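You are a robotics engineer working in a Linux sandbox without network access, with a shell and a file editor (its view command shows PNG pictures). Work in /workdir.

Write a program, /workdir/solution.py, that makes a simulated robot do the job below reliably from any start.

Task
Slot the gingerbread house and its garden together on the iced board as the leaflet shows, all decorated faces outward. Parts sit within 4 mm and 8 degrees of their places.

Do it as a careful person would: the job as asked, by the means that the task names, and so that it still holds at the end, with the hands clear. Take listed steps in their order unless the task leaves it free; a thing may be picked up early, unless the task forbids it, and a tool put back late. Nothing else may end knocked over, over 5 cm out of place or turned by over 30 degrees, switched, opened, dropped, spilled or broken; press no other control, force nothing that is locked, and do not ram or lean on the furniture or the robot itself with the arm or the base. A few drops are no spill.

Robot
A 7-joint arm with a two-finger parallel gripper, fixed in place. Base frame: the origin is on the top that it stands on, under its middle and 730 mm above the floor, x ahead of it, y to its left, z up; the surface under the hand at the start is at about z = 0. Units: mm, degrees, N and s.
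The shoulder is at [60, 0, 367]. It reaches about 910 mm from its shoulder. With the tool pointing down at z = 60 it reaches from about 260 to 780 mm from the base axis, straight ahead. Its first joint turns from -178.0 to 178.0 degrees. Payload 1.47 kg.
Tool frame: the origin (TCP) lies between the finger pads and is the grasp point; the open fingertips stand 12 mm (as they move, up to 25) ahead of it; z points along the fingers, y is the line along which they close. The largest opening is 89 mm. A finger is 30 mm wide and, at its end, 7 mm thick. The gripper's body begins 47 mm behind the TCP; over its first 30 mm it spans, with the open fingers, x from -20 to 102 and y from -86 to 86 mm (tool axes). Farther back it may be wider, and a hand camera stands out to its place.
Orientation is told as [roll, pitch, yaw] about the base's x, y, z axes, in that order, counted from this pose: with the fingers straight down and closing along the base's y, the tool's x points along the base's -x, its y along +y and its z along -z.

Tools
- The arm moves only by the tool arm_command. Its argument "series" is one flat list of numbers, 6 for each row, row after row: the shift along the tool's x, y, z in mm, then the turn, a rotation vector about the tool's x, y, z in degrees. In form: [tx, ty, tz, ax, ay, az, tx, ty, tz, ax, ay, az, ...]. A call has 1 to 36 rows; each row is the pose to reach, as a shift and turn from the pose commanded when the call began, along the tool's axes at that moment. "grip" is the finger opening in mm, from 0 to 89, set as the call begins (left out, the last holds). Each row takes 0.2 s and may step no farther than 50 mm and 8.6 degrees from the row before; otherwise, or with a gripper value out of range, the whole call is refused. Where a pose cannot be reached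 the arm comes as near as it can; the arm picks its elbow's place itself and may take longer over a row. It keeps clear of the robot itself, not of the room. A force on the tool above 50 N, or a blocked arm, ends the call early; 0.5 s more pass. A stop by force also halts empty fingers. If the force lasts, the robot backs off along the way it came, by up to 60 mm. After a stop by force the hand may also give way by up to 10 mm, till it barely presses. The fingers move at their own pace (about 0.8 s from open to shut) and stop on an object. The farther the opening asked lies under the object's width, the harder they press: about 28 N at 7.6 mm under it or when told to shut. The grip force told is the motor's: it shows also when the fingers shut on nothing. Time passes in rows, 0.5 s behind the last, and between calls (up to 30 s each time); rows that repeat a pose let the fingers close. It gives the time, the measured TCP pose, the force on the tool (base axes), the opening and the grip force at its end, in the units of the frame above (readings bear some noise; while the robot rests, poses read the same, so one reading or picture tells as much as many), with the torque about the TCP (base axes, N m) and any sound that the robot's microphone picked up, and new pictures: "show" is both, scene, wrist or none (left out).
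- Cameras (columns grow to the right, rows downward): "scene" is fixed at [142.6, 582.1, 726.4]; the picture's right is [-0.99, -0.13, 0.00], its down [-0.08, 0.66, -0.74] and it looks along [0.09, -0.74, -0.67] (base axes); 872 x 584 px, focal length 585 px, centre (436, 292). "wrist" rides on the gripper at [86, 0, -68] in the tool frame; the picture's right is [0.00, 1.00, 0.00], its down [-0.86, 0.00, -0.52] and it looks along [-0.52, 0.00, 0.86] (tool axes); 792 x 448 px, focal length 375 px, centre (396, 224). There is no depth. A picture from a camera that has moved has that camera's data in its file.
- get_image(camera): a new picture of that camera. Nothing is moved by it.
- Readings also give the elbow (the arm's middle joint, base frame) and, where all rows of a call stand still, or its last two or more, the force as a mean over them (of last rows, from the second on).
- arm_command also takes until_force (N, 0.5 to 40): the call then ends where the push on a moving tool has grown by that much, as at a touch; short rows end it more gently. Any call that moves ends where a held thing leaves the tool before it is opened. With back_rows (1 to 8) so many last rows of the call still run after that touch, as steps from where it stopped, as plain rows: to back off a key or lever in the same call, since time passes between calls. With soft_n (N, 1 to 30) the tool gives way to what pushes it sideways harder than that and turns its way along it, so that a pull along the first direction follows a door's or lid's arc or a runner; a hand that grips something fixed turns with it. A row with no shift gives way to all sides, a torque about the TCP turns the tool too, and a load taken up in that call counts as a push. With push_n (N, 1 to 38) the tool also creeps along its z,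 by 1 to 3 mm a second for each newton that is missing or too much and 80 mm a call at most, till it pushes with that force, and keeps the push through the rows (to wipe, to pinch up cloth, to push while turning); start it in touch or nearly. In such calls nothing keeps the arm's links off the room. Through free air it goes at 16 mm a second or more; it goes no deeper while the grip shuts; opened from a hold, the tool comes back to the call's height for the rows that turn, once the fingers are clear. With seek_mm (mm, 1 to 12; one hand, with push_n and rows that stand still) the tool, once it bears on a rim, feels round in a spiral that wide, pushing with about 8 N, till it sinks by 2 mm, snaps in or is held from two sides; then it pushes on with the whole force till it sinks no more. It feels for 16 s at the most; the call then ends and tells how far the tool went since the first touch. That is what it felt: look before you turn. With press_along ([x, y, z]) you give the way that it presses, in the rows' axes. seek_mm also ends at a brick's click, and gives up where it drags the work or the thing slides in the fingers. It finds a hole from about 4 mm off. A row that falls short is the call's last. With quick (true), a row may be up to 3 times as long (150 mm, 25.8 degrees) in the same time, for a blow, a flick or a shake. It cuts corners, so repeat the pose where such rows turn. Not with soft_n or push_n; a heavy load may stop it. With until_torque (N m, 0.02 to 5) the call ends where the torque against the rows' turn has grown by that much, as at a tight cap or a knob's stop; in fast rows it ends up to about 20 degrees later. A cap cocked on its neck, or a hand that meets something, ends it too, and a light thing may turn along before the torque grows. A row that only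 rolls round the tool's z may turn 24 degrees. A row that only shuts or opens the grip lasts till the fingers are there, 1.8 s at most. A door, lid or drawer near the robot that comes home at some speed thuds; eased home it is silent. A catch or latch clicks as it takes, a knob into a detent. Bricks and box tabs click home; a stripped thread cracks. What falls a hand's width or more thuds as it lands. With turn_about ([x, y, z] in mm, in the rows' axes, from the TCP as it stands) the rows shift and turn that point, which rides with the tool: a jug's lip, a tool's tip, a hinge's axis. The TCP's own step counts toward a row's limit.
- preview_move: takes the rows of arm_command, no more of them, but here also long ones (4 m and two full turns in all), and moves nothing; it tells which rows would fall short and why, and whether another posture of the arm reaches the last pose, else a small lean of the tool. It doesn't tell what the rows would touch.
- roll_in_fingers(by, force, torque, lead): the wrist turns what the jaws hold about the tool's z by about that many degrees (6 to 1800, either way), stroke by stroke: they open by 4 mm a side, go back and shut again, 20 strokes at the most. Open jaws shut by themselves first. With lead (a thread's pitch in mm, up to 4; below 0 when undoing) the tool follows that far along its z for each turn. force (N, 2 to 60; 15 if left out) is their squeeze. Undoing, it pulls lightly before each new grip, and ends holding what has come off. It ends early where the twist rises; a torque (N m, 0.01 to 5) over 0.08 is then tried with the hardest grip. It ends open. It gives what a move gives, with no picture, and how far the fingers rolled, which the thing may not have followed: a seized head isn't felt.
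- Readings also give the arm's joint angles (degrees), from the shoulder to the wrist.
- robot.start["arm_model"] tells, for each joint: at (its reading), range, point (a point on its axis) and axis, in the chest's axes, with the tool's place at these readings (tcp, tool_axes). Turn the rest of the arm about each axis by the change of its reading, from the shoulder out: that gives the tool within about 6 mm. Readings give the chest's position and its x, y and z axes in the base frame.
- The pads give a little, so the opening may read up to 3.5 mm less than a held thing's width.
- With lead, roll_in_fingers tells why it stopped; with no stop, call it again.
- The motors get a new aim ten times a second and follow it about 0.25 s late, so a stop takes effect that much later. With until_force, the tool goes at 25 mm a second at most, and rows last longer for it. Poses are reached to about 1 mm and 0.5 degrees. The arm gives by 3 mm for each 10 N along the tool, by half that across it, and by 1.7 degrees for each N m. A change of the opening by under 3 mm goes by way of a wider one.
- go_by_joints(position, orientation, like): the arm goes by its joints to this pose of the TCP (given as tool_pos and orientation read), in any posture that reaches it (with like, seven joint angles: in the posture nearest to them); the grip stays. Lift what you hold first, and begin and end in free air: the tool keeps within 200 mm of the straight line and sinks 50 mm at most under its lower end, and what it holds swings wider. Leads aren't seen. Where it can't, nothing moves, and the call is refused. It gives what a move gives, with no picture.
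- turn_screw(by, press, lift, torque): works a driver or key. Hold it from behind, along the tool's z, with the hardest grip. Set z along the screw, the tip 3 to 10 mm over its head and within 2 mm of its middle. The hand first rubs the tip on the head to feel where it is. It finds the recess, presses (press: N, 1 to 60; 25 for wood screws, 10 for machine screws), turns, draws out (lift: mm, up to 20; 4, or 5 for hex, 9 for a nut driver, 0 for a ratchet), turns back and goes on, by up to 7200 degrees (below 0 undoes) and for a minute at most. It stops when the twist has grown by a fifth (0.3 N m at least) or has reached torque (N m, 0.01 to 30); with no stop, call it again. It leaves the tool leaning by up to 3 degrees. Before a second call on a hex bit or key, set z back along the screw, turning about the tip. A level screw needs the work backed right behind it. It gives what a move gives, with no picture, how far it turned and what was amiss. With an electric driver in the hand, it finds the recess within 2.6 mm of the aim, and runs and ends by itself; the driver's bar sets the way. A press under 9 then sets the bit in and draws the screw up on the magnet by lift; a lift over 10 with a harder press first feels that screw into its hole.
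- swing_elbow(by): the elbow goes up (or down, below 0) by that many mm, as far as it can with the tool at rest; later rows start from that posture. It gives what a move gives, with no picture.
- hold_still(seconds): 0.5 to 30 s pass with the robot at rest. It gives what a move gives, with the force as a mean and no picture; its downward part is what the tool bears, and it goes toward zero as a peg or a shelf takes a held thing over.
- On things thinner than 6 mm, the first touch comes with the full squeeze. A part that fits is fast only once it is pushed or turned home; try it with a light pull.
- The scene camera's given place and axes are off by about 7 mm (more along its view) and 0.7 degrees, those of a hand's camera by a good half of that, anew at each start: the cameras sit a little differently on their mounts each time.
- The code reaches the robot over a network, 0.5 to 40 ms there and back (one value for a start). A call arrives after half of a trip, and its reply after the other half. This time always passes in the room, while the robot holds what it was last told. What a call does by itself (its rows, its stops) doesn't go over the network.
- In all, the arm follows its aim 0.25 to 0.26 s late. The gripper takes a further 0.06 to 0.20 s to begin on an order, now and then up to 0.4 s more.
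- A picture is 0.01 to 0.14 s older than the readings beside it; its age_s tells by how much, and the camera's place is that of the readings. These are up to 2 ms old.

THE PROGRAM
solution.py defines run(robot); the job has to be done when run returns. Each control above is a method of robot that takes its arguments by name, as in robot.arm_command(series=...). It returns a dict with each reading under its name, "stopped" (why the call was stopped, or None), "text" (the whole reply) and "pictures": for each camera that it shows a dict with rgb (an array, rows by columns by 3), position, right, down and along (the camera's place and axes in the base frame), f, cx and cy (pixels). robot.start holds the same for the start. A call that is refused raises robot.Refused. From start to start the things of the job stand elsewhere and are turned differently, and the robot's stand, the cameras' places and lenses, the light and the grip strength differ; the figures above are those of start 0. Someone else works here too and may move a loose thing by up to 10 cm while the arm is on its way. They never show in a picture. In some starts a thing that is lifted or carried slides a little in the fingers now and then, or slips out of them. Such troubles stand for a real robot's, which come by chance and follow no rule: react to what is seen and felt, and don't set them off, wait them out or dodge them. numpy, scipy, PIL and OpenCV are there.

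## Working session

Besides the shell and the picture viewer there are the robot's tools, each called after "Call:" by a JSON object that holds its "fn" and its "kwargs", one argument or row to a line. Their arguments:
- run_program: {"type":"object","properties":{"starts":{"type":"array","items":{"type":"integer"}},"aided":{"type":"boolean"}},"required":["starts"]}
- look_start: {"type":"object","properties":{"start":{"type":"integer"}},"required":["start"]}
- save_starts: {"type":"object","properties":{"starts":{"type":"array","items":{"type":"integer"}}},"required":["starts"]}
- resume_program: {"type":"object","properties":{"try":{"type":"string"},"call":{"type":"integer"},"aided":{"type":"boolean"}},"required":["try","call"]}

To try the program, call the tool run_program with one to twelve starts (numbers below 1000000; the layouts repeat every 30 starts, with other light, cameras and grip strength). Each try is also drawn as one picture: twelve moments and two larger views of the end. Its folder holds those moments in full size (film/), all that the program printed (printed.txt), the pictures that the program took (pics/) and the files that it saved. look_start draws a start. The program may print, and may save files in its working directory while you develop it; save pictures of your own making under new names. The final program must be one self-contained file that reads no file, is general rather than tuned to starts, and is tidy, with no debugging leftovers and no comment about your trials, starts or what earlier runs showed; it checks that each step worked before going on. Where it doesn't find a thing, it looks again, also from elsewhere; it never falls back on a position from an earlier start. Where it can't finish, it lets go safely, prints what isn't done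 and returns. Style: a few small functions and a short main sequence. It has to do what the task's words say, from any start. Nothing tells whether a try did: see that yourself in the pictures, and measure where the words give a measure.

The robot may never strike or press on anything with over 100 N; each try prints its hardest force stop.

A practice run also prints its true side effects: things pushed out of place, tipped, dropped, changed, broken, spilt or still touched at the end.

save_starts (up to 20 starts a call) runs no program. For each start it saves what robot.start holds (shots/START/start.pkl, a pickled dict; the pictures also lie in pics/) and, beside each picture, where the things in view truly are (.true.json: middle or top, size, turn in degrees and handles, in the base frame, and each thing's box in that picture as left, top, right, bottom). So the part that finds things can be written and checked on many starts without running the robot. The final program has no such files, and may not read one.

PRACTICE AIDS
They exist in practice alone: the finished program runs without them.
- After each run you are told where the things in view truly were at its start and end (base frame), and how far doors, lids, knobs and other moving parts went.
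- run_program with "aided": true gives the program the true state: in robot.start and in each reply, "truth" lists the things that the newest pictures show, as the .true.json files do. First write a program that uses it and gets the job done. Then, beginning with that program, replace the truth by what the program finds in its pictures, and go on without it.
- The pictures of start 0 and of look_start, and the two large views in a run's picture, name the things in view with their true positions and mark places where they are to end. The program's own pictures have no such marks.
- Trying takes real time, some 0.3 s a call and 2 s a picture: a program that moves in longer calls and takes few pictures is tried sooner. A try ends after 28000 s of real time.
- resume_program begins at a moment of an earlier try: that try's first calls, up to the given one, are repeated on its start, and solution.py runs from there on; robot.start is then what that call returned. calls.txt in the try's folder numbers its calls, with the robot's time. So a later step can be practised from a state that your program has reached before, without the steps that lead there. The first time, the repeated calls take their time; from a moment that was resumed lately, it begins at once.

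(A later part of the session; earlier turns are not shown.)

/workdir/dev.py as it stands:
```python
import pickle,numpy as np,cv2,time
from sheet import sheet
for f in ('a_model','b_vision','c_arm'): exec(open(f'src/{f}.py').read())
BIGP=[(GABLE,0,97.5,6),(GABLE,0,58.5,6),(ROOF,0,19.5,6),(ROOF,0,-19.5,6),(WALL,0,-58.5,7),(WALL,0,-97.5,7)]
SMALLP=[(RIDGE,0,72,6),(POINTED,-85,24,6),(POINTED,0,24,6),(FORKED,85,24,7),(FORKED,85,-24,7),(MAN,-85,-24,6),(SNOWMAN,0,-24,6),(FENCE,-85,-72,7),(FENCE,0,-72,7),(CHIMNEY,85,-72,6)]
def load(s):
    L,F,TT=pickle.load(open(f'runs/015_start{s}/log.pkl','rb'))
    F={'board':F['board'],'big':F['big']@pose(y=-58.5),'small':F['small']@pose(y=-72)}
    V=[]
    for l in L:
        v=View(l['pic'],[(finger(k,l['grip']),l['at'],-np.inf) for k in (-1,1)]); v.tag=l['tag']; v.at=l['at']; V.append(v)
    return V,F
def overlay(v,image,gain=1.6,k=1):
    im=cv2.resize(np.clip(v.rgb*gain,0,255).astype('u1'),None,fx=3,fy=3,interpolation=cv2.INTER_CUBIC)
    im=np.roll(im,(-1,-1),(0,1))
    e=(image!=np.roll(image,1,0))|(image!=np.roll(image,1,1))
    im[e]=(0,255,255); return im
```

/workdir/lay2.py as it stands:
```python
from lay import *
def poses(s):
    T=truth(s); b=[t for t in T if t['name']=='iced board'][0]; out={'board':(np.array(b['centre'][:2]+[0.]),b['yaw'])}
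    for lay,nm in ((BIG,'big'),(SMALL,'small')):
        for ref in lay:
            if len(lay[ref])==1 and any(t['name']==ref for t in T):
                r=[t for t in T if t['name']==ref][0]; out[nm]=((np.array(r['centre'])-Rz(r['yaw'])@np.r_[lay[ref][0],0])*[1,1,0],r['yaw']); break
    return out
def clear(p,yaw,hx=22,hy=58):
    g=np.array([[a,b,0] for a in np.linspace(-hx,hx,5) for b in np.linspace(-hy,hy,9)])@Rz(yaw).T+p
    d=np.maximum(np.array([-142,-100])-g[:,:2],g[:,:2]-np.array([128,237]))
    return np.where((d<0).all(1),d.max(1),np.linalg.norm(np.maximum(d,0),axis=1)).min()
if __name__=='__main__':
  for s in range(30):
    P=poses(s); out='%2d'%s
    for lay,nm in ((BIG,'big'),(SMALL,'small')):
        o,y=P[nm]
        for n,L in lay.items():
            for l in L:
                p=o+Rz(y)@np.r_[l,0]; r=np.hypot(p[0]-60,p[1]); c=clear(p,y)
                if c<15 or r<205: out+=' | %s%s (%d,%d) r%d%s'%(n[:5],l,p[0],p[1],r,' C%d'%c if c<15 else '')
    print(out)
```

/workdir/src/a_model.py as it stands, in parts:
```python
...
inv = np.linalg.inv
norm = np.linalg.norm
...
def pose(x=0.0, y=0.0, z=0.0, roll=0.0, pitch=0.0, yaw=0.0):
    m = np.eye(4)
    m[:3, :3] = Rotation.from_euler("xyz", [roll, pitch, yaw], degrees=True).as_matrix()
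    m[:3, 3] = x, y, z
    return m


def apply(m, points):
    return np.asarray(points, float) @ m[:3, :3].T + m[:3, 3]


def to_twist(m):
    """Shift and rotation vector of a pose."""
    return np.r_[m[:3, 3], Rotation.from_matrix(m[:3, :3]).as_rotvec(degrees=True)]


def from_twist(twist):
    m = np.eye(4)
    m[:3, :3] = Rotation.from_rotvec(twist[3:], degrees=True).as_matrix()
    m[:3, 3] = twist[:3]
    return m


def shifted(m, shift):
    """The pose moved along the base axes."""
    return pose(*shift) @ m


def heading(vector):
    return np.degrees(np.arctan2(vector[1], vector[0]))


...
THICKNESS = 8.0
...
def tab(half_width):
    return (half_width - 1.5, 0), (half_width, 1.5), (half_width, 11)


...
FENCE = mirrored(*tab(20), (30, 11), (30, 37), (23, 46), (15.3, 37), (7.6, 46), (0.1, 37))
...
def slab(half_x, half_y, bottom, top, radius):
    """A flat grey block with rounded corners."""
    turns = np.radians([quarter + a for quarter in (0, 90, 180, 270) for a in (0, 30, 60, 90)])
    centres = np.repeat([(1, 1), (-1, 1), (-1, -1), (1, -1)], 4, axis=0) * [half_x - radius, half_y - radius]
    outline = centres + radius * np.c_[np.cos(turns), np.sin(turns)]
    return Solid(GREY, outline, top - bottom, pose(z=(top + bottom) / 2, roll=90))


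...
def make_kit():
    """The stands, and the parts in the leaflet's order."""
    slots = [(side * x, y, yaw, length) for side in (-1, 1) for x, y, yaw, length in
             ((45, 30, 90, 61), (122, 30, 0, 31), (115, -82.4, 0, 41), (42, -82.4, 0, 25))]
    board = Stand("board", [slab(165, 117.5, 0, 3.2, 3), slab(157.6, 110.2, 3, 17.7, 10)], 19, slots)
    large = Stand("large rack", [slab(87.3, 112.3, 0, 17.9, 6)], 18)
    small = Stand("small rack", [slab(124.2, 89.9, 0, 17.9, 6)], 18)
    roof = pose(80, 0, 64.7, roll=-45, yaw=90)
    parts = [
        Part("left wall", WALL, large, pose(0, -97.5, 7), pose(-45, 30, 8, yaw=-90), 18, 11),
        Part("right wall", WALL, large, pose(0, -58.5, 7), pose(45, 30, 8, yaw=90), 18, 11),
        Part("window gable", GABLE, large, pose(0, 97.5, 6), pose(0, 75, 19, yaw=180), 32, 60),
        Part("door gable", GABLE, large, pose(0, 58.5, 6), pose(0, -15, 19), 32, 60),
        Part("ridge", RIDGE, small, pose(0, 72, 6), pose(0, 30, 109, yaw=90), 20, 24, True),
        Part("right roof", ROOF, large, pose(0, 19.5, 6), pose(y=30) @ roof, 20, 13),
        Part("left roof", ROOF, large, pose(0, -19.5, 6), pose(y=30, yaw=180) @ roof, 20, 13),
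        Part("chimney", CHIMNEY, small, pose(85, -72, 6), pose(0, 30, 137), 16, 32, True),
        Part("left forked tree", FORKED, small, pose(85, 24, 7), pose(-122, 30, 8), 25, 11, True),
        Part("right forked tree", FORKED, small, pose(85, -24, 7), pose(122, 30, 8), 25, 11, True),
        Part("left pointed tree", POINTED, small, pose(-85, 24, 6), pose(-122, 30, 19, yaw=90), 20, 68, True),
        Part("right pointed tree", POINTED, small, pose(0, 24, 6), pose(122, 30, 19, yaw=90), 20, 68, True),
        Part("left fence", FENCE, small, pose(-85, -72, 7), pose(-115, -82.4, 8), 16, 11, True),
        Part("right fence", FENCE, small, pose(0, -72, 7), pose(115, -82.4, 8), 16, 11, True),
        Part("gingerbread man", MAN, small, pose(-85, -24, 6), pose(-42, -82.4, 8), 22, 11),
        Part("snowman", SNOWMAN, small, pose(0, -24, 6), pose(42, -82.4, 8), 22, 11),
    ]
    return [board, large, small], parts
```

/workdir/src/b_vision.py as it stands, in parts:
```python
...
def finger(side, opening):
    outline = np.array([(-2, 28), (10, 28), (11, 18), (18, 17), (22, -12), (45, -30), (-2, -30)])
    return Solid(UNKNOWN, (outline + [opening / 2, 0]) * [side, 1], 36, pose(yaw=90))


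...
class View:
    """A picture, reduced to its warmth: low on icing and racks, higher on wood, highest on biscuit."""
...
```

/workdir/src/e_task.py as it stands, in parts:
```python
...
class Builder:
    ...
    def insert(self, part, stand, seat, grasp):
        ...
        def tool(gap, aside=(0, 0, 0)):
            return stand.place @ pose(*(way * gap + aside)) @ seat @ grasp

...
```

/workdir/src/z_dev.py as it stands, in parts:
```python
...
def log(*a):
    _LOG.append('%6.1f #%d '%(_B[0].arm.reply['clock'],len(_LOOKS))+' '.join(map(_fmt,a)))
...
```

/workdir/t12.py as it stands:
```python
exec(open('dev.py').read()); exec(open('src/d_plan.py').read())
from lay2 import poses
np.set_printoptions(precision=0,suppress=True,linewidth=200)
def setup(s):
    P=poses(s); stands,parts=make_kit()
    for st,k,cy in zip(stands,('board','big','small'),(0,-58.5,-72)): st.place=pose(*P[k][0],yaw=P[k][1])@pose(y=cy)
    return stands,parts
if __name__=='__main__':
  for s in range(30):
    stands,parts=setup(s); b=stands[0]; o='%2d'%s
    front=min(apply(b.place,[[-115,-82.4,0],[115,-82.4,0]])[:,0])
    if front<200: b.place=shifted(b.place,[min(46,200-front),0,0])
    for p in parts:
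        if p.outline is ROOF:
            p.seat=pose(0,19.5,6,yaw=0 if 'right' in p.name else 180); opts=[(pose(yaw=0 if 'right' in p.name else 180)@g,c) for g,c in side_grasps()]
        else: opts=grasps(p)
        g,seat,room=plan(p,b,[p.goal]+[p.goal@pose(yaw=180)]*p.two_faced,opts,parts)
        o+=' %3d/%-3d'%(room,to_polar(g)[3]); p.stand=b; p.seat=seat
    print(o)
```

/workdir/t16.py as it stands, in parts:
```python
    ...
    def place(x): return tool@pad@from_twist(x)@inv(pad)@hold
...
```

View /workdir/v/m.png

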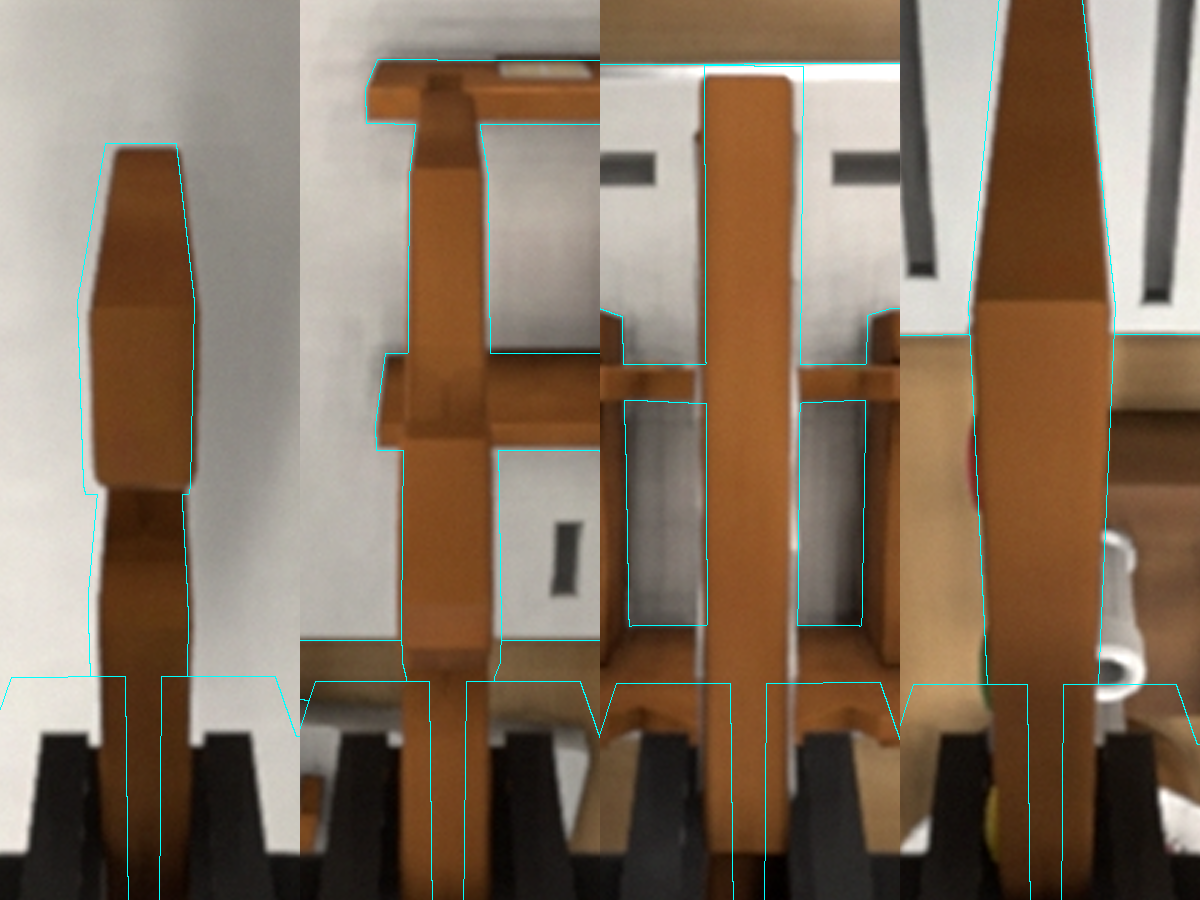

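```bash
cd /workdir; sed -i 's/pose(0, 30, 109, yaw=90)/pose(0, 30, 107, yaw=90)/; s/pose(0, 30, 137)/pose(0, 30, 135)/' src/a_model.py
cat > src/c_arm.py <<'E'


# ---------------------------------------------------------------- the arm

SHOULDER = np.array([60.0, 0.0, 367.0])
FINGERS_DOWN = pose(pitch=180)
WRIST, FINGERTIP = 247.0, 25.0     # behind and ahead of the TCP
RING = 330.0                       # the wrist's radius while the arm swings or the hand turns
CRUISE = 310.0                     # the TCP's height while it does
SLACK = 7.0                        # by how much the open fingers are wider than a part
BRISK = 45.0                       # mm a row


class Trouble(Exception):
    """A step did not work."""


def tool_pose(reply):
    return pose(*reply["tool_pos"], *reply["orientation"]) @ FINGERS_DOWN


def to_polar(tool):
    """The wrist's azimuth, radius and height, and the tool's lean, roll and yaw against that azimuth."""
    wrist = apply(tool, [0, 0, -WRIST]) - SHOULDER * [1, 1, 0]
    lean, roll, yaw = Rotation.from_matrix((tool @ FINGERS_DOWN)[:3, :3]).as_euler("yxz", degrees=True)
    return np.array([heading(wrist), norm(wrist[:2]), wrist[2], lean, roll, (yaw - heading(wrist)) % 360])


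def from_polar(azimuth, radius, height, lean=0.0, roll=0.0, yaw=180.0):
    """At yaw 180 the camera is on the outside, and the last joint in the middle of its range."""
    return (pose(*SHOULDER[:2], yaw=azimuth) @ pose(radius, 0, height, roll=roll, yaw=yaw)
            @ pose(pitch=lean) @ FINGERS_DOWN @ pose(z=WRIST))


def raised(tool, height):
    """The pose lifted till the TCP is at that height, or as far as the arm reaches."""
    _, radius, wrist_height = to_polar(tool)[:3]
    ceiling = SHOULDER[2] + np.sqrt(max(705 ** 2 - radius ** 2, 0))
    return shifted(tool, [0, 0, max(0, min(height - tool[2, 3], ceiling - wrist_height))])


def line(start, end, step=BRISK):
    """Poses along the straight way from start (left out) to end."""
    twist = to_twist(inv(start) @ end)
    count = int(max(1, np.ceil(norm(twist[:3]) / step), np.ceil(norm(twist[3:]) / 8)))
    return [start @ from_twist(twist * (i + 1) / count) for i in range(count)]


def arc(start, end):
    """Poses from one polar form (left out) to another."""
    rough = [from_polar(*form) for form in np.linspace(start, end, 11)]
    count = 10 * max(max(norm(t[:3]) / 42, norm(t[3:]) / 7.5)
                     for t in (to_twist(inv(a) @ b) for a, b in zip(rough, rough[1:])))
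    return [from_polar(*form) for form in np.linspace(start, end, int(count) + 2)[1:]]


def route(start, target, height=CRUISE, turn=0):
    """The legs of the way up to that height, around the base and down to the target."""
    up, over = raised(start, height), raised(target, height)
    first, last = to_polar(up), to_polar(over)
    last[5] += turn
    stops = [first, last]
    if abs(last[0] - first[0]) > 30 or abs(last[5] - first[5]) > 40:
        for azimuth, yaw in (first[::5], last[::5]):
            form = to_polar(raised(from_polar(azimuth, RING, first[2], first[3]), height))
            stops.insert(-1, np.r_[form[:5], np.clip(yaw, 30, 330)])
    return [line(start, up), *(arc(a, b) for a, b in zip(stops, stops[1:])), line(over, target)]


class Arm:
    def __init__(self, robot):
        self.robot = robot
        self.note(robot.start)

    def note(self, reply):
        self.reply, self.at = reply, tool_pose(reply)
        return reply

    def follow(self, path, step=BRISK, **options):
        """Runs along the poses; tells whether it got to the last one without a stop."""
        path = [p for a, b in zip([self.at, *path], path) for p in line(a, b, step)] + path[-1:]
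        for first in range(0, len(path), 36):
            rows = [to_twist(inv(self.at) @ p) for p in path[first:first + 36]]
            self.note(self.robot.arm_command(series=np.ravel(rows).tolist(), **options))
            if self.reply["stopped"] or norm(to_twist(inv(self.at) @ path[first:first + 36][-1])) > 6:
                return False
        return True

    def rise(self, height, step=BRISK):
        return self.follow([shifted(self.at, [0, 0, height])], step)

    def settle(self, target):
        """Takes out what a move has left of its error."""
        for _ in range(3):
            error = to_twist(inv(self.at) @ target)
            if norm(error[:3]) < 0.35 and norm(error[3:]) < 0.25:
                break
            self.follow([target])

    def travel(self, target):
        """The empty hand's way to a target; on a long one the elbow is brought back on top."""
        legs = route(self.at, target)
        if len(legs) > 3:
            self.follow(sum(legs[:3], []))
            if abs(self.reply["joint angles"][2]) > 8:
                self.swing_to(legs[2][-1])
            legs = legs[3:]
        return self.follow(sum(legs, []))

    def swing_to(self, target):
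        """By the joints, into the posture with the elbow on top."""
        azimuth, *_, yaw = to_polar(target)
        angles = Rotation.from_matrix((target @ FINGERS_DOWN)[:3, :3]).as_euler("xyz", degrees=True)
        try:
            self.note(self.robot.go_by_joints(position=target[:3, 3].tolist(), orientation=angles.tolist(),
                                              like=[azimuth, 0, 0, 120, 0, 60, 180 - yaw]))
        except self.robot.Refused:
            self.follow(arc(to_polar(self.at), to_polar(target)))

    def reaches(self, legs):
        """Asks the robot whether it could run along these legs."""
        stride = int(np.ceil(sum(map(len, legs)) / (36 - len(legs))))
        rows = [to_twist(inv(self.at) @ p) for leg in legs for p in leg[::-stride][::-1]]
        try:
            return "would fall short" not in self.robot.preview_move(series=np.ravel(rows).tolist())["text"]
        except self.robot.Refused:
            return False

    def grip(self, opening):
        return self.note(self.robot.arm_command(series=[0.0] * 6, grip=opening))

    def squeeze(self):
        return self.note(self.robot.arm_command(series=[0.0] * 6))["grip_force"]

    def pinch(self, width, force):
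        """Closes on a biscuit with about that force; tells whether one is held.

        The fingers land anywhere within a millimetre of the opening asked, and asking for more than a
        millimetre under the width brings a squeeze that breaks it. So it takes several gentle goes.
        """
        free = width + 1.5
        for attempt in range(50):
            reply = self.grip(max(width - 0.75, free - 0.8))
            free = min(free, reply["grip_width"])
            enough = force * (1 - attempt / 80)
            log("    pinch", reply["grip_width"], reply["grip_force"])
            if free < width - 1.1 and reply["grip_force"] < 1:
                return False
            if reply["grip_force"] > enough and reply["grip_force"] + self.squeeze() > 2 * enough:
                return True
            self.grip(width + 4 + 0.37 * attempt % 2)
        return False

    def look(self):
        self.note(self.robot.arm_command(series=[0.0] * 6, show="wrist"))
        fingers = [(finger(side, self.reply["grip_width"]), self.at, -np.inf) for side in (-1, 1)]
        return View(self.reply["pictures"]["wrist"], fingers)
E
cat > src/d_plan.py <<'E'


# ---------------------------------------------------------------- planning a transfer

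# The hand as boxes in the tool frame: x from, x to, half its y, z from, z to. The first five open with the fingers.
HAND = np.array([(-15, 15, 14, -18, 25), (-11, 11, 21, -18, 15), (-10, 10, 32, -47, -18), (-10, 10, 45, -47, -27),
                 (-10, 10, 60, -60, -33), (-20, 20, 55, -77, -47), (-37, 37, 55, -160, -77),
                 (-62, 105, 20, -120, -82), (65, 105, 45, -100, -47), (-48, 48, 48, -290, -160)], float)
PLINTH = slab(145, 178, 60, 110, 10).points + [-7, 68, 0]
HALF_TURN = pose(yaw=180)


@dataclass
class Plan:
    grasp: np.ndarray           # the tool's pose in the part's frame
    seat: np.ndarray            # where the part goes
    way_out: list               # the part's poses against its old seat
    way_in: list                # and against its new one, from hovering to seated
    cost: float = 0.0
    width: float = THICKNESS
    force: float = 2.9
    height: float = CRUISE
    step: float = BRISK
    turn: float = 0.0           # a full turn more or less, where the last joint needs it

    def legs(self, source, stand):
        """The whole way of the tool, for a part that stands at source."""
        out = [source @ p @ self.grasp for p in (pose(), *self.way_out)]
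        into = [stand.place @ self.seat @ p @ self.grasp for p in self.way_in]
        return [[shifted(out[0], [0, 0, 100])], out[:1], out[1:], *route(out[-1], into[0], self.height, self.turn), into]


def upright_plans(part, seats, travel):
    """Ways to take a part by its top and to lower it into one of the seats."""
    ways = [pose(z=16)], [pose(z=travel + 50), pose(z=travel + 3), pose()]
    for seat in seats:
        for side in (0, 180):
            for lean in range(-50, 51, 5):
                tip = pose(z=part.height - part.depth, pitch=lean)
                camera_low = max(0, lean * (1 if side else -1) - 10)
                yield Plan(tip @ pose(z=FINGERTIP, yaw=side) @ FINGERS_DOWN, seat, *ways,
                           cost=0.1 * abs(lean) + 0.3 * camera_low)
            if part.outline is FENCE:
                for lean in range(0, 36, 5):
                    tip = pose(z=24, yaw=side + 90) @ pose(pitch=lean)
                    yield Plan(tip @ pose(z=FINGERTIP - 4) @ FINGERS_DOWN, seat, *ways, cost=12 + 0.1 * lean, width=60)


def roof_plans(part, end):
    """Ways to lay a roof on the house, held by the overhang at one end (1 or -1 along its x).

    A pinch so far off the middle cannot hold it upright. So it is pivoted on its far corner till it hangs,
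    and brought in flatter than the gables till its far hole rests on its tab.
    """
    flip = pose(yaw=90 - 90 * end)
    grasp = flip @ pose(66.5, 0, 58, pitch=32) @ pose(z=FINGERTIP) @ FINGERS_DOWN
    way_out = [flip @ pose(-75.3 + 12 * np.tan(np.radians(a)) + 0.1 * max(a - 5, 0), pitch=-a) @ pose(75) @ flip
               for a in (2, 5, 10, 20, 30, 40, 48, 55)]
    hole = pose(-49 * end, 4, 68)
    way_in = [hole @ pose(along * end, -gap, roll=-flatter, yaw=-raised_end * end) @ inv(hole)
              for flatter, raised_end, gap, along in
              ((15, 8, 70, 0), (15, 8, 22, -2), (12, 8, 12, -2), (10, 8, 8.5, -2), (10, 8, 8.5, 2), (4, 6, 4, 0),
               (0, 5.5, 2, -1.5), (0, 4.7, 2, -1.5), (0, 4.7, 2, 2), (0, 3, 1, 0), (0, 0, 0, 0))]
    for turn in (0, 360, -360):
        yield Plan(grasp, part.goal, way_out, way_in, force=4.4, height=365, step=22, turn=turn)


def clearance(tool, points, width):
    """The gap between the hand, opened for a part of that width, and the nearest of the points."""
    x, y, z = apply(inv(tool), points).T[:, :, None]
    half = HAND[:, 2] + (width - THICKNESS) / 2 * (np.arange(len(HAND)) < 5)
    gaps = np.array([np.maximum(HAND[:, 0] - x, x - HAND[:, 1]), abs(y) - half,
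                     np.maximum(HAND[:, 3] - z, z - HAND[:, 4])])
    return (norm(np.maximum(gaps, 0), axis=0) + np.minimum(gaps.max(axis=0), 0)).min()


def ease(tool):
    """How far a pose lies inside the arm's reach, roughly in mm."""
    _, radius, height, _, _, yaw = to_polar(tool)
    return min((radius - 195) / 2, (710 - np.hypot(radius, min(height - SHOULDER[2], 0) or
                                                   height + 110 - SHOULDER[2])) / 2, 170 - abs(yaw - 180))


def ranked(plans, part, stand, parts):
    """The plans in which the hand meets no other part, those with the most room at both ends first."""
    others = np.vstack([apply(p.stand.place @ p.seat, p.solid.points[::2]) for p in parts if p is not part and p.stand])
    scored = []
    for plan in plans:
        tools = part.stand.place @ part.seat @ plan.grasp, stand.place @ plan.seat @ plan.grasp
        gap, plinth_gap = (min(clearance(tool, points, plan.width) for tool in tools) for points in (others, PLINTH))
        if gap > 0:
            scored.append((min(15, 3 * gap, 3 * plinth_gap, *map(ease, tools)) - plan.cost, plan))
    return [plan for _, plan in sorted(scored, key=lambda entry: -entry[0])]
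E
cat > t18.py <<'E'
exec(open('t12.py').read().split("if __name__")[0])
stands,parts=setup(19); b=stands[0]
for p in parts[:5]: p.stand=b; p.seat=p.goal
leaf=apply(b.place,[[x,150+.727*z,z] for x in range(-300,301,10) for z in range(0,267,8)])
for p,end in ((parts[5],1),(parts[6],-1)):
    if end<0: p.seat=pose(0,19.5,6,yaw=180)
    plan=next(roof_plans(p,end)); legs=plan.legs(p.stand.place@p.seat,b)
    others={q.name:apply(q.stand.place@q.seat,q.solid.points) for q in parts if q is not p}; others['leaf']=leaf
    print(p.name,[len(l) for l in legs])
    for k,leg in enumerate(legs):
        for t in leg[::1 if k in(2,len(legs)-1) else -4][::1 if k in(2,len(legs)-1) else -1]:
            c={n:clearance(t,x,8) for n,x in others.items()}; n=sorted(c,key=c.get)[:2]
            P=t@inv(plan.grasp); g=-P[2,:3]; pts=apply(P,p.solid.points)
            print(k,to_polar(t),'torque %.0f'%(68*-g[2]+25*g[0]*end),'low %.0f rmin %.0f'%(pts[:,2].min(),norm(pts[:,:2]-[60,0],axis=1).min()),' '.join('%s %.1f'%(m,c[m]) for m in n))
    p.stand=b; p.seat=p.goal
E
python3 t18.py
```

```text
right roof [1, 1, 8, 1, 10, 11, 10, 5, 11]
0 [ 61. 388. 395.  32.   0. 209.] torque 68 low 106 rmin 509 left roof 54.6 ridge 137.9
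1 [ 61. 388. 295.  32.   0. 209.] torque 68 low 6 rmin 509 left roof 6.6 door gable 79.8
2 [ 61. 397. 304.  30.   0. 209.] torque 67 low 6 rmin 509 left roof 7.0 door gable 88.4
2 [ 62. 410. 318.  27.   0. 208.] torque 66 low 6 rmin 509 left roof 11.2 door gable 100.4
2 [ 64. 434. 340.  22.   0. 206.] torque 63 low 6 rmin 509 left roof 14.0 door gable 119.4
2 [ 67. 487. 375.  12.   0. 203.] torque 55 low 6 rmin 513 left roof 17.4 door gable 162.0
2 [ 70. 546. 399.   2.   0. 200.] torque 46 low 6 rmin 520 left roof 29.3 door gable 206.9
2 [ 72. 608. 411.  -8.   0. 198.] torque 36 low 6 rmin 530 left roof 39.4 leaf 226.2
2 [ 73. 658. 411. -16.   0. 197.] torque 27 low 6 rmin 540 left roof 45.0 leaf 231.1
2 [ 74. 701. 406. -23.   0. 196.] torque 19 low 6 rmin 549 left roof 48.1 leaf 235.2
3 [ 74. 701. 442. -23.   0. 196.] torque 19 low 42 rmin 549 left roof 82.2 leaf 255.9
4 [ 74. 627. 472. -23.   0. 196.] torque 19 low 72 rmin 475 left roof 109.6 door gable 231.0
4 [ 74. 478. 532. -23.   0. 196.] torque 19 low 133 rmin 327 ridge 166.9 door gable 199.7
4 [ 74. 330. 592. -23.   0. 196.] torque 19 low 193 rmin 181 ridge 198.8 door gable 242.1
5 [ 63. 330. 592. -23.   0. 228.] torque 19 low 193 rmin 249 ridge 171.3 door gable 208.3
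5 [ 49. 330. 592. -23.   0. 270.] torque 19 low 193 rmin 326 ridge 174.1 window gable 209.2
5 [ 35. 330. 592. -23.   0. 313.] torque 19 low 193 rmin 321 ridge 180.6 window gable 214.5
6 [ 35. 384. 570. -14. -12. 313.] torque 28 low 173 rmin 289 ridge 159.2 window gable 190.4
6 [ 35. 491. 527.   3. -36. 313.] torque 39 low 207 rmin 251 ridge 155.6 window gable 191.5
6 [ 35. 599. 483.  21. -59. 313.] torque 32 low 307 rmin 235 leaf 161.3 ridge 167.1
7 [ 35. 599. 446.  21. -59. 313.] torque 32 low 270 rmin 235 ridge 131.2 leaf 133.2
7 [ 35. 599. 299.  21. -59. 313.] torque 32 low 123 rmin 235 ridge 10.1 leaf 25.0
8 [ 35. 599. 299.  21. -59. 313.] torque 32 low 123 rmin 235 ridge 10.1 leaf 25.0
8 [ 37. 616. 265.  21. -59. 310.] torque 32 low 89 rmin 248 leaf 8.0 ridge 12.0
8 [ 38. 615. 268.  22. -56. 311.] torque 35 low 79 rmin 253 window gable 5.4 ridge 8.7
8 [ 37. 613. 272.  22. -54. 312.] torque 37 low 74 rmin 255 window gable 3.3 ridge 7.5
8 [ 37. 616. 272.  22. -54. 312.] torque 37 low 74 rmin 259 window gable 7.2 ridge 10.7
8 [ 37. 610. 280.  26. -49. 317.] torque 43 low 66 rmin 261 window gable 4.4 ridge 5.3
8 [ 37. 603. 288.  27. -45. 319.] torque 46 low 62 rmin 263 window gable 2.7 ridge 3.6
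8 [ 37. 605. 285.  27. -45. 319.] torque 47 low 62 rmin 263 ridge 2.4 window gable 2.7
8 [ 37. 608. 285.  27. -45. 320.] torque 47 low 62 rmin 266 ridge 4.6 window gable 6.2
8 [ 37. 610. 279.  29. -45. 322.] torque 47 low 62 rmin 264 ridge 0.8 window gable 4.3
8 [ 38. 616. 269.  32. -45. 325.] torque 48 low 62 rmin 264 ridge -1.7 window gable 4.8
left roof [1, 1, 8, 1, 10, 11, 13, 5, 11]
0 [ 61. 388. 395.  32.   0. 209.] torque 68 low 106 rmin 509 ridge 137.9 door gable 140.6
1 [ 61. 388. 295.  32.   0. 209.] torque 68 low 6 rmin 509 door gable 79.8 left wall 93.3
2 [ 61. 397. 304.  30.   0. 209.] torque 67 low 6 rmin 509 door gable 88.4 left wall 101.4
2 [ 62. 410. 318.  27.   0. 208.] torque 66 low 6 rmin 509 door gable 100.4 left wall 113.5
2 [ 64. 434. 340.  22.   0. 206.] torque 63 low 6 rmin 509 door gable 119.4 left wall 134.8
2 [ 67. 487. 375.  12.   0. 203.] torque 55 low 6 rmin 513 door gable 162.0 left wall 179.8
2 [ 70. 546. 399.   2.   0. 200.] torque 46 low 6 rmin 520 door gable 206.9 leaf 219.8
2 [ 72. 608. 411.  -8.   0. 198.] torque 36 low 6 rmin 530 leaf 226.2 door gable 230.2
2 [ 73. 658. 411. -16.   0. 197.] torque 27 low 6 rmin 540 leaf 231.1 door gable 248.5
2 [ 74. 701. 406. -23.   0. 196.] torque 19 low 6 rmin 549 leaf 235.2 door gable 263.9
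3 [ 74. 701. 442. -23.   0. 196.] torque 19 low 42 rmin 549 leaf 255.9 door gable 278.0
4 [ 74. 627. 472. -23.   0. 196.] torque 19 low 72 rmin 475 door gable 231.0 left wall 245.6
4 [ 74. 478. 532. -23.   0. 196.] torque 19 low 133 rmin 327 ridge 166.9 right roof 197.5
4 [ 74. 330. 592. -23.   0. 196.] torque 19 low 193 rmin 181 ridge 198.8 right roof 224.3
5 [ 59. 330. 592. -23.   0. 232.] torque 19 low 193 rmin 261 ridge 172.6 right roof 199.7
5 [ 39. 330. 592. -23.   0. 281.] torque 19 low 193 rmin 325 ridge 188.9 right roof 212.0
5 [ 19. 330. 592. -23.   0. 330.] torque 19 low 193 rmin 321 leaf 186.1 ridge 218.4
6 [ 19. 345. 584. -20.   5. 332.] torque 23 low 182 rmin 332 leaf 174.1 ridge 199.5
6 [ 19. 407. 550.  -6.  23. 341.] torque 35 low 177 rmin 376 ridge 135.5 leaf 154.1
6 [ 19. 469. 517.   7.  41. 350.] torque 39 low 227 rmin 387 ridge 148.8 leaf 167.4
6 [ 19. 530. 483.  21.  59. 359.] torque 32 low 307 rmin 355 leaf 161.3 ridge 167.1
7 [ 19. 530. 446.  21.  59. 359.] torque 32 low 270 rmin 355 ridge 131.2 leaf 133.2
7 [ 19. 530. 299.  21.  59. 359.] torque 32 low 123 rmin 355 ridge 10.1 leaf 25.0
8 [ 19. 530. 299.  21.  59. 359.] torque 32 low 123 rmin 355 ridge 10.1 leaf 25.0
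8 [ 15. 520. 265.  21.  59.   3.] torque 32 low 89 rmin 328 leaf 8.0 ridge 12.0
8 [ 15. 518. 268.  22.  56.   2.] torque 35 low 79 rmin 323 window gable 5.4 ridge 8.7
8 [ 15. 518. 272.  22.  54.   1.] torque 37 low 74 rmin 322 window gable 3.3 ridge 7.5
8 [ 15. 521. 272.  22.  54.   1.] torque 37 low 74 rmin 325 window gable 7.2 ridge 10.7
8 [ 16. 518. 280.  26.  49. 356.] torque 43 low 66 rmin 323 window gable 4.4 ridge 5.3
8 [ 17. 517. 288.  27.  45. 354.] torque 46 low 62 rmin 322 window gable 2.7 ridge 3.6
8 [ 17. 517. 285.  27.  45. 353.] torque 47 low 62 rmin 322 ridge 2.4 window gable 2.7
8 [ 17. 520. 285.  27.  45. 353.] torque 47 low 62 rmin 324 ridge 4.6 window gable 6.2
8 [ 16. 518. 279.  29.  45. 351.] torque 47 low 62 rmin 323 ridge 0.8 window gable 4.3
8 [ 15. 516. 269.  32.  45. 348.] torque 48 low 62 rmin 323 ridge -1.7 window gable 4.8
```

```bash
cd /workdir; python3 - <<'E'
s=open('src/d_plan.py').read()
a=s.index("    grasp = flip @ pose(66.5"); b=s.index("    hole = pose(")
s=s[:a]+'''    grasp = flip @ pose(66, 0, 48, pitch=35) @ pose(z=FINGERTIP) @ FINGERS_DOWN
    way_out = [flip @ pose(slide - 75, 0, lift, pitch=-tilt) @ pose(75) @ flip for tilt, slide, lift in
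               ((2, 0.1, 0), (5.5, 0.8, 0), (10, 15, 0), (18, 45, 0), (26, 70, 0), (34, 92, 0), (42, 112, 0),
                (50, 130, 0), (54, 130, 16), (62, 190, 110))]
'''+s[b:]
s=s.replace("((15, 8, 70, 0), (15, 8, 22, -2), (12, 8, 12, -2),","((16, 8, 70, 0), (12, 8, 14, -2),")
open('src/d_plan.py','w').write(s)
s=open('src/c_arm.py').read()
a=s.index("def arc("); b=s.index("def route(")
s=s[:a]+'''def arc(start, end):
    """Poses from one polar form (left out) to another; the lean changes late, which is easier on a hanging roof."""
    def spread(count):
        return [from_polar(*start + (end - start) * t ** np.array([1, 1, 1, 2, 1, 1])) for t in np.linspace(0, 1, count)]

    rough = spread(11)
    count = 10 * max(max(norm(t[:3]) / 42, norm(t[3:]) / 7.5)
                     for t in (to_twist(inv(a) @ b) for a, b in zip(rough, rough[1:])))
    return spread(int(count) + 2)[1:]


'''+s[b:]
open('src/c_arm.py','w').write(s)
E
sed -i "s/+25\*g\[0\]/+15*g[0]/" t18.py; python3 t18.py | head -38
```

```text
right roof [1, 1, 10, 2, 6, 11, 16, 5, 10]
0 [ 60. 378. 377.  35.   0. 210.] torque 68 low 106 rmin 509 left roof 44.9 ridge 125.6
1 [ 60. 378. 277.  35.   0. 210.] torque 68 low 6 rmin 509 left roof 8.1 door gable 68.1
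2 [ 61. 386. 287.  33.   0. 209.] torque 67 low 6 rmin 509 left roof 5.3 door gable 76.5
2 [ 62. 401. 304.  29.   0. 208.] torque 66 low 6 rmin 509 left roof 4.5 door gable 91.2
2 [ 62. 410. 324.  25.   0. 208.] torque 64 low 6 rmin 498 left roof 14.0 door gable 97.1
2 [ 63. 425. 355.  17.   0. 207.] torque 60 low 6 rmin 475 left roof 15.8 door gable 107.9
2 [ 65. 448. 380.   9.   0. 205.] torque 55 low 6 rmin 459 left roof 25.1 door gable 127.8
2 [ 67. 477. 397.   1.   0. 203.] torque 48 low 6 rmin 449 left roof 33.7 door gable 132.9
2 [ 68. 509. 406.  -7.   0. 202.] torque 40 low 6 rmin 442 left roof 41.0 door gable 136.4
2 [ 70. 545. 408. -15.  -0. 200.] torque 32 low 6 rmin 440 left roof 45.7 door gable 142.7
2 [ 71. 571. 421. -19.   0. 199.] torque 28 low 22 rmin 447 left roof 58.4 door gable 159.1
2 [ 70. 566. 505. -27.   0. 200.] torque 19 low 116 rmin 409 left roof 160.0 ridge 183.6
3 [ 70. 566. 585. -27.   0. 200.] torque 19 low 196 rmin 409 left roof 236.4 ridge 237.6
4 [ 70. 488. 585. -27.   0. 200.] torque 19 low 196 rmin 331 ridge 200.3 door gable 233.7
4 [ 70. 330. 585. -27.   0. 200.] torque 19 low 196 rmin 177 ridge 191.6 door gable 233.5
5 [ 60. 330. 585. -27.   0. 231.] torque 19 low 196 rmin 255 ridge 175.7 door gable 209.2
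5 [ 47. 330. 585. -27.   0. 273.] torque 19 low 196 rmin 327 ridge 180.7 window gable 212.4
5 [ 33. 330. 585. -27.   0. 314.] torque 19 low 196 rmin 336 ridge 187.8 leaf 199.6
6 [ 33. 398. 558. -24. -15. 314.] torque 22 low 177 rmin 332 leaf 159.0 ridge 166.2
6 [ 33. 465. 531. -14. -30. 314.] torque 28 low 182 rmin 308 leaf 146.8 ridge 159.1
6 [ 33. 533. 504.   1. -45. 314.] torque 34 low 227 rmin 273 leaf 156.6 ridge 164.3
6 [ 33. 601. 477.  24. -60. 314.] torque 32 low 313 rmin 234 leaf 154.0 ridge 168.0
7 [ 33. 601. 440.  24. -60. 314.] torque 32 low 275 rmin 234 leaf 123.9 ridge 131.6
7 [ 33. 601. 288.  24. -60. 314.] torque 32 low 124 rmin 234 ridge 4.4 leaf 9.1
8 [ 33. 601. 288.  24. -60. 314.] torque 32 low 124 rmin 234 ridge 4.4 leaf 9.1
8 [ 36. 614. 261.  25. -56. 313.] torque 36 low 80 rmin 252 leaf -0.2 window gable 8.7
8 [ 36. 613. 262.  25. -54. 314.] torque 38 low 74 rmin 255 leaf 1.9 window gable 3.6
8 [ 35. 617. 262.  25. -54. 314.] torque 38 low 74 rmin 259 leaf -0.2 window gable 7.2
8 [ 35. 611. 269.  29. -49. 318.] torque 44 low 66 rmin 261 window gable 4.5 leaf 5.0
8 [ 35. 605. 276.  30. -45. 320.] torque 47 low 62 rmin 263 window gable 2.9 ridge 8.1
8 [ 35. 607. 273.  30. -45. 321.] torque 47 low 62 rmin 263 window gable 3.0 ridge 7.7
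8 [ 35. 610. 273.  30. -45. 321.] torque 47 low 62 rmin 266 window gable 6.3 leaf 9.0
8 [ 36. 612. 267.  32. -45. 323.] torque 48 low 62 rmin 264 window gable 4.4 leaf 7.1
8 [ 36. 619. 256.  35. -45. 327.] torque 48 low 62 rmin 264 leaf 1.9 ridge 3.2
left roof [1, 1, 10, 2, 6, 11, 19, 5, 10]
0 [ 60. 378. 377.  35.   0. 210.] torque 68 low 106 rmin 509 ridge 125.6 door gable 127.6
1 [ 60. 378. 277.  35.   0. 210.] torque 68 low 6 rmin 509 door gable 68.1 ridge 81.0
```

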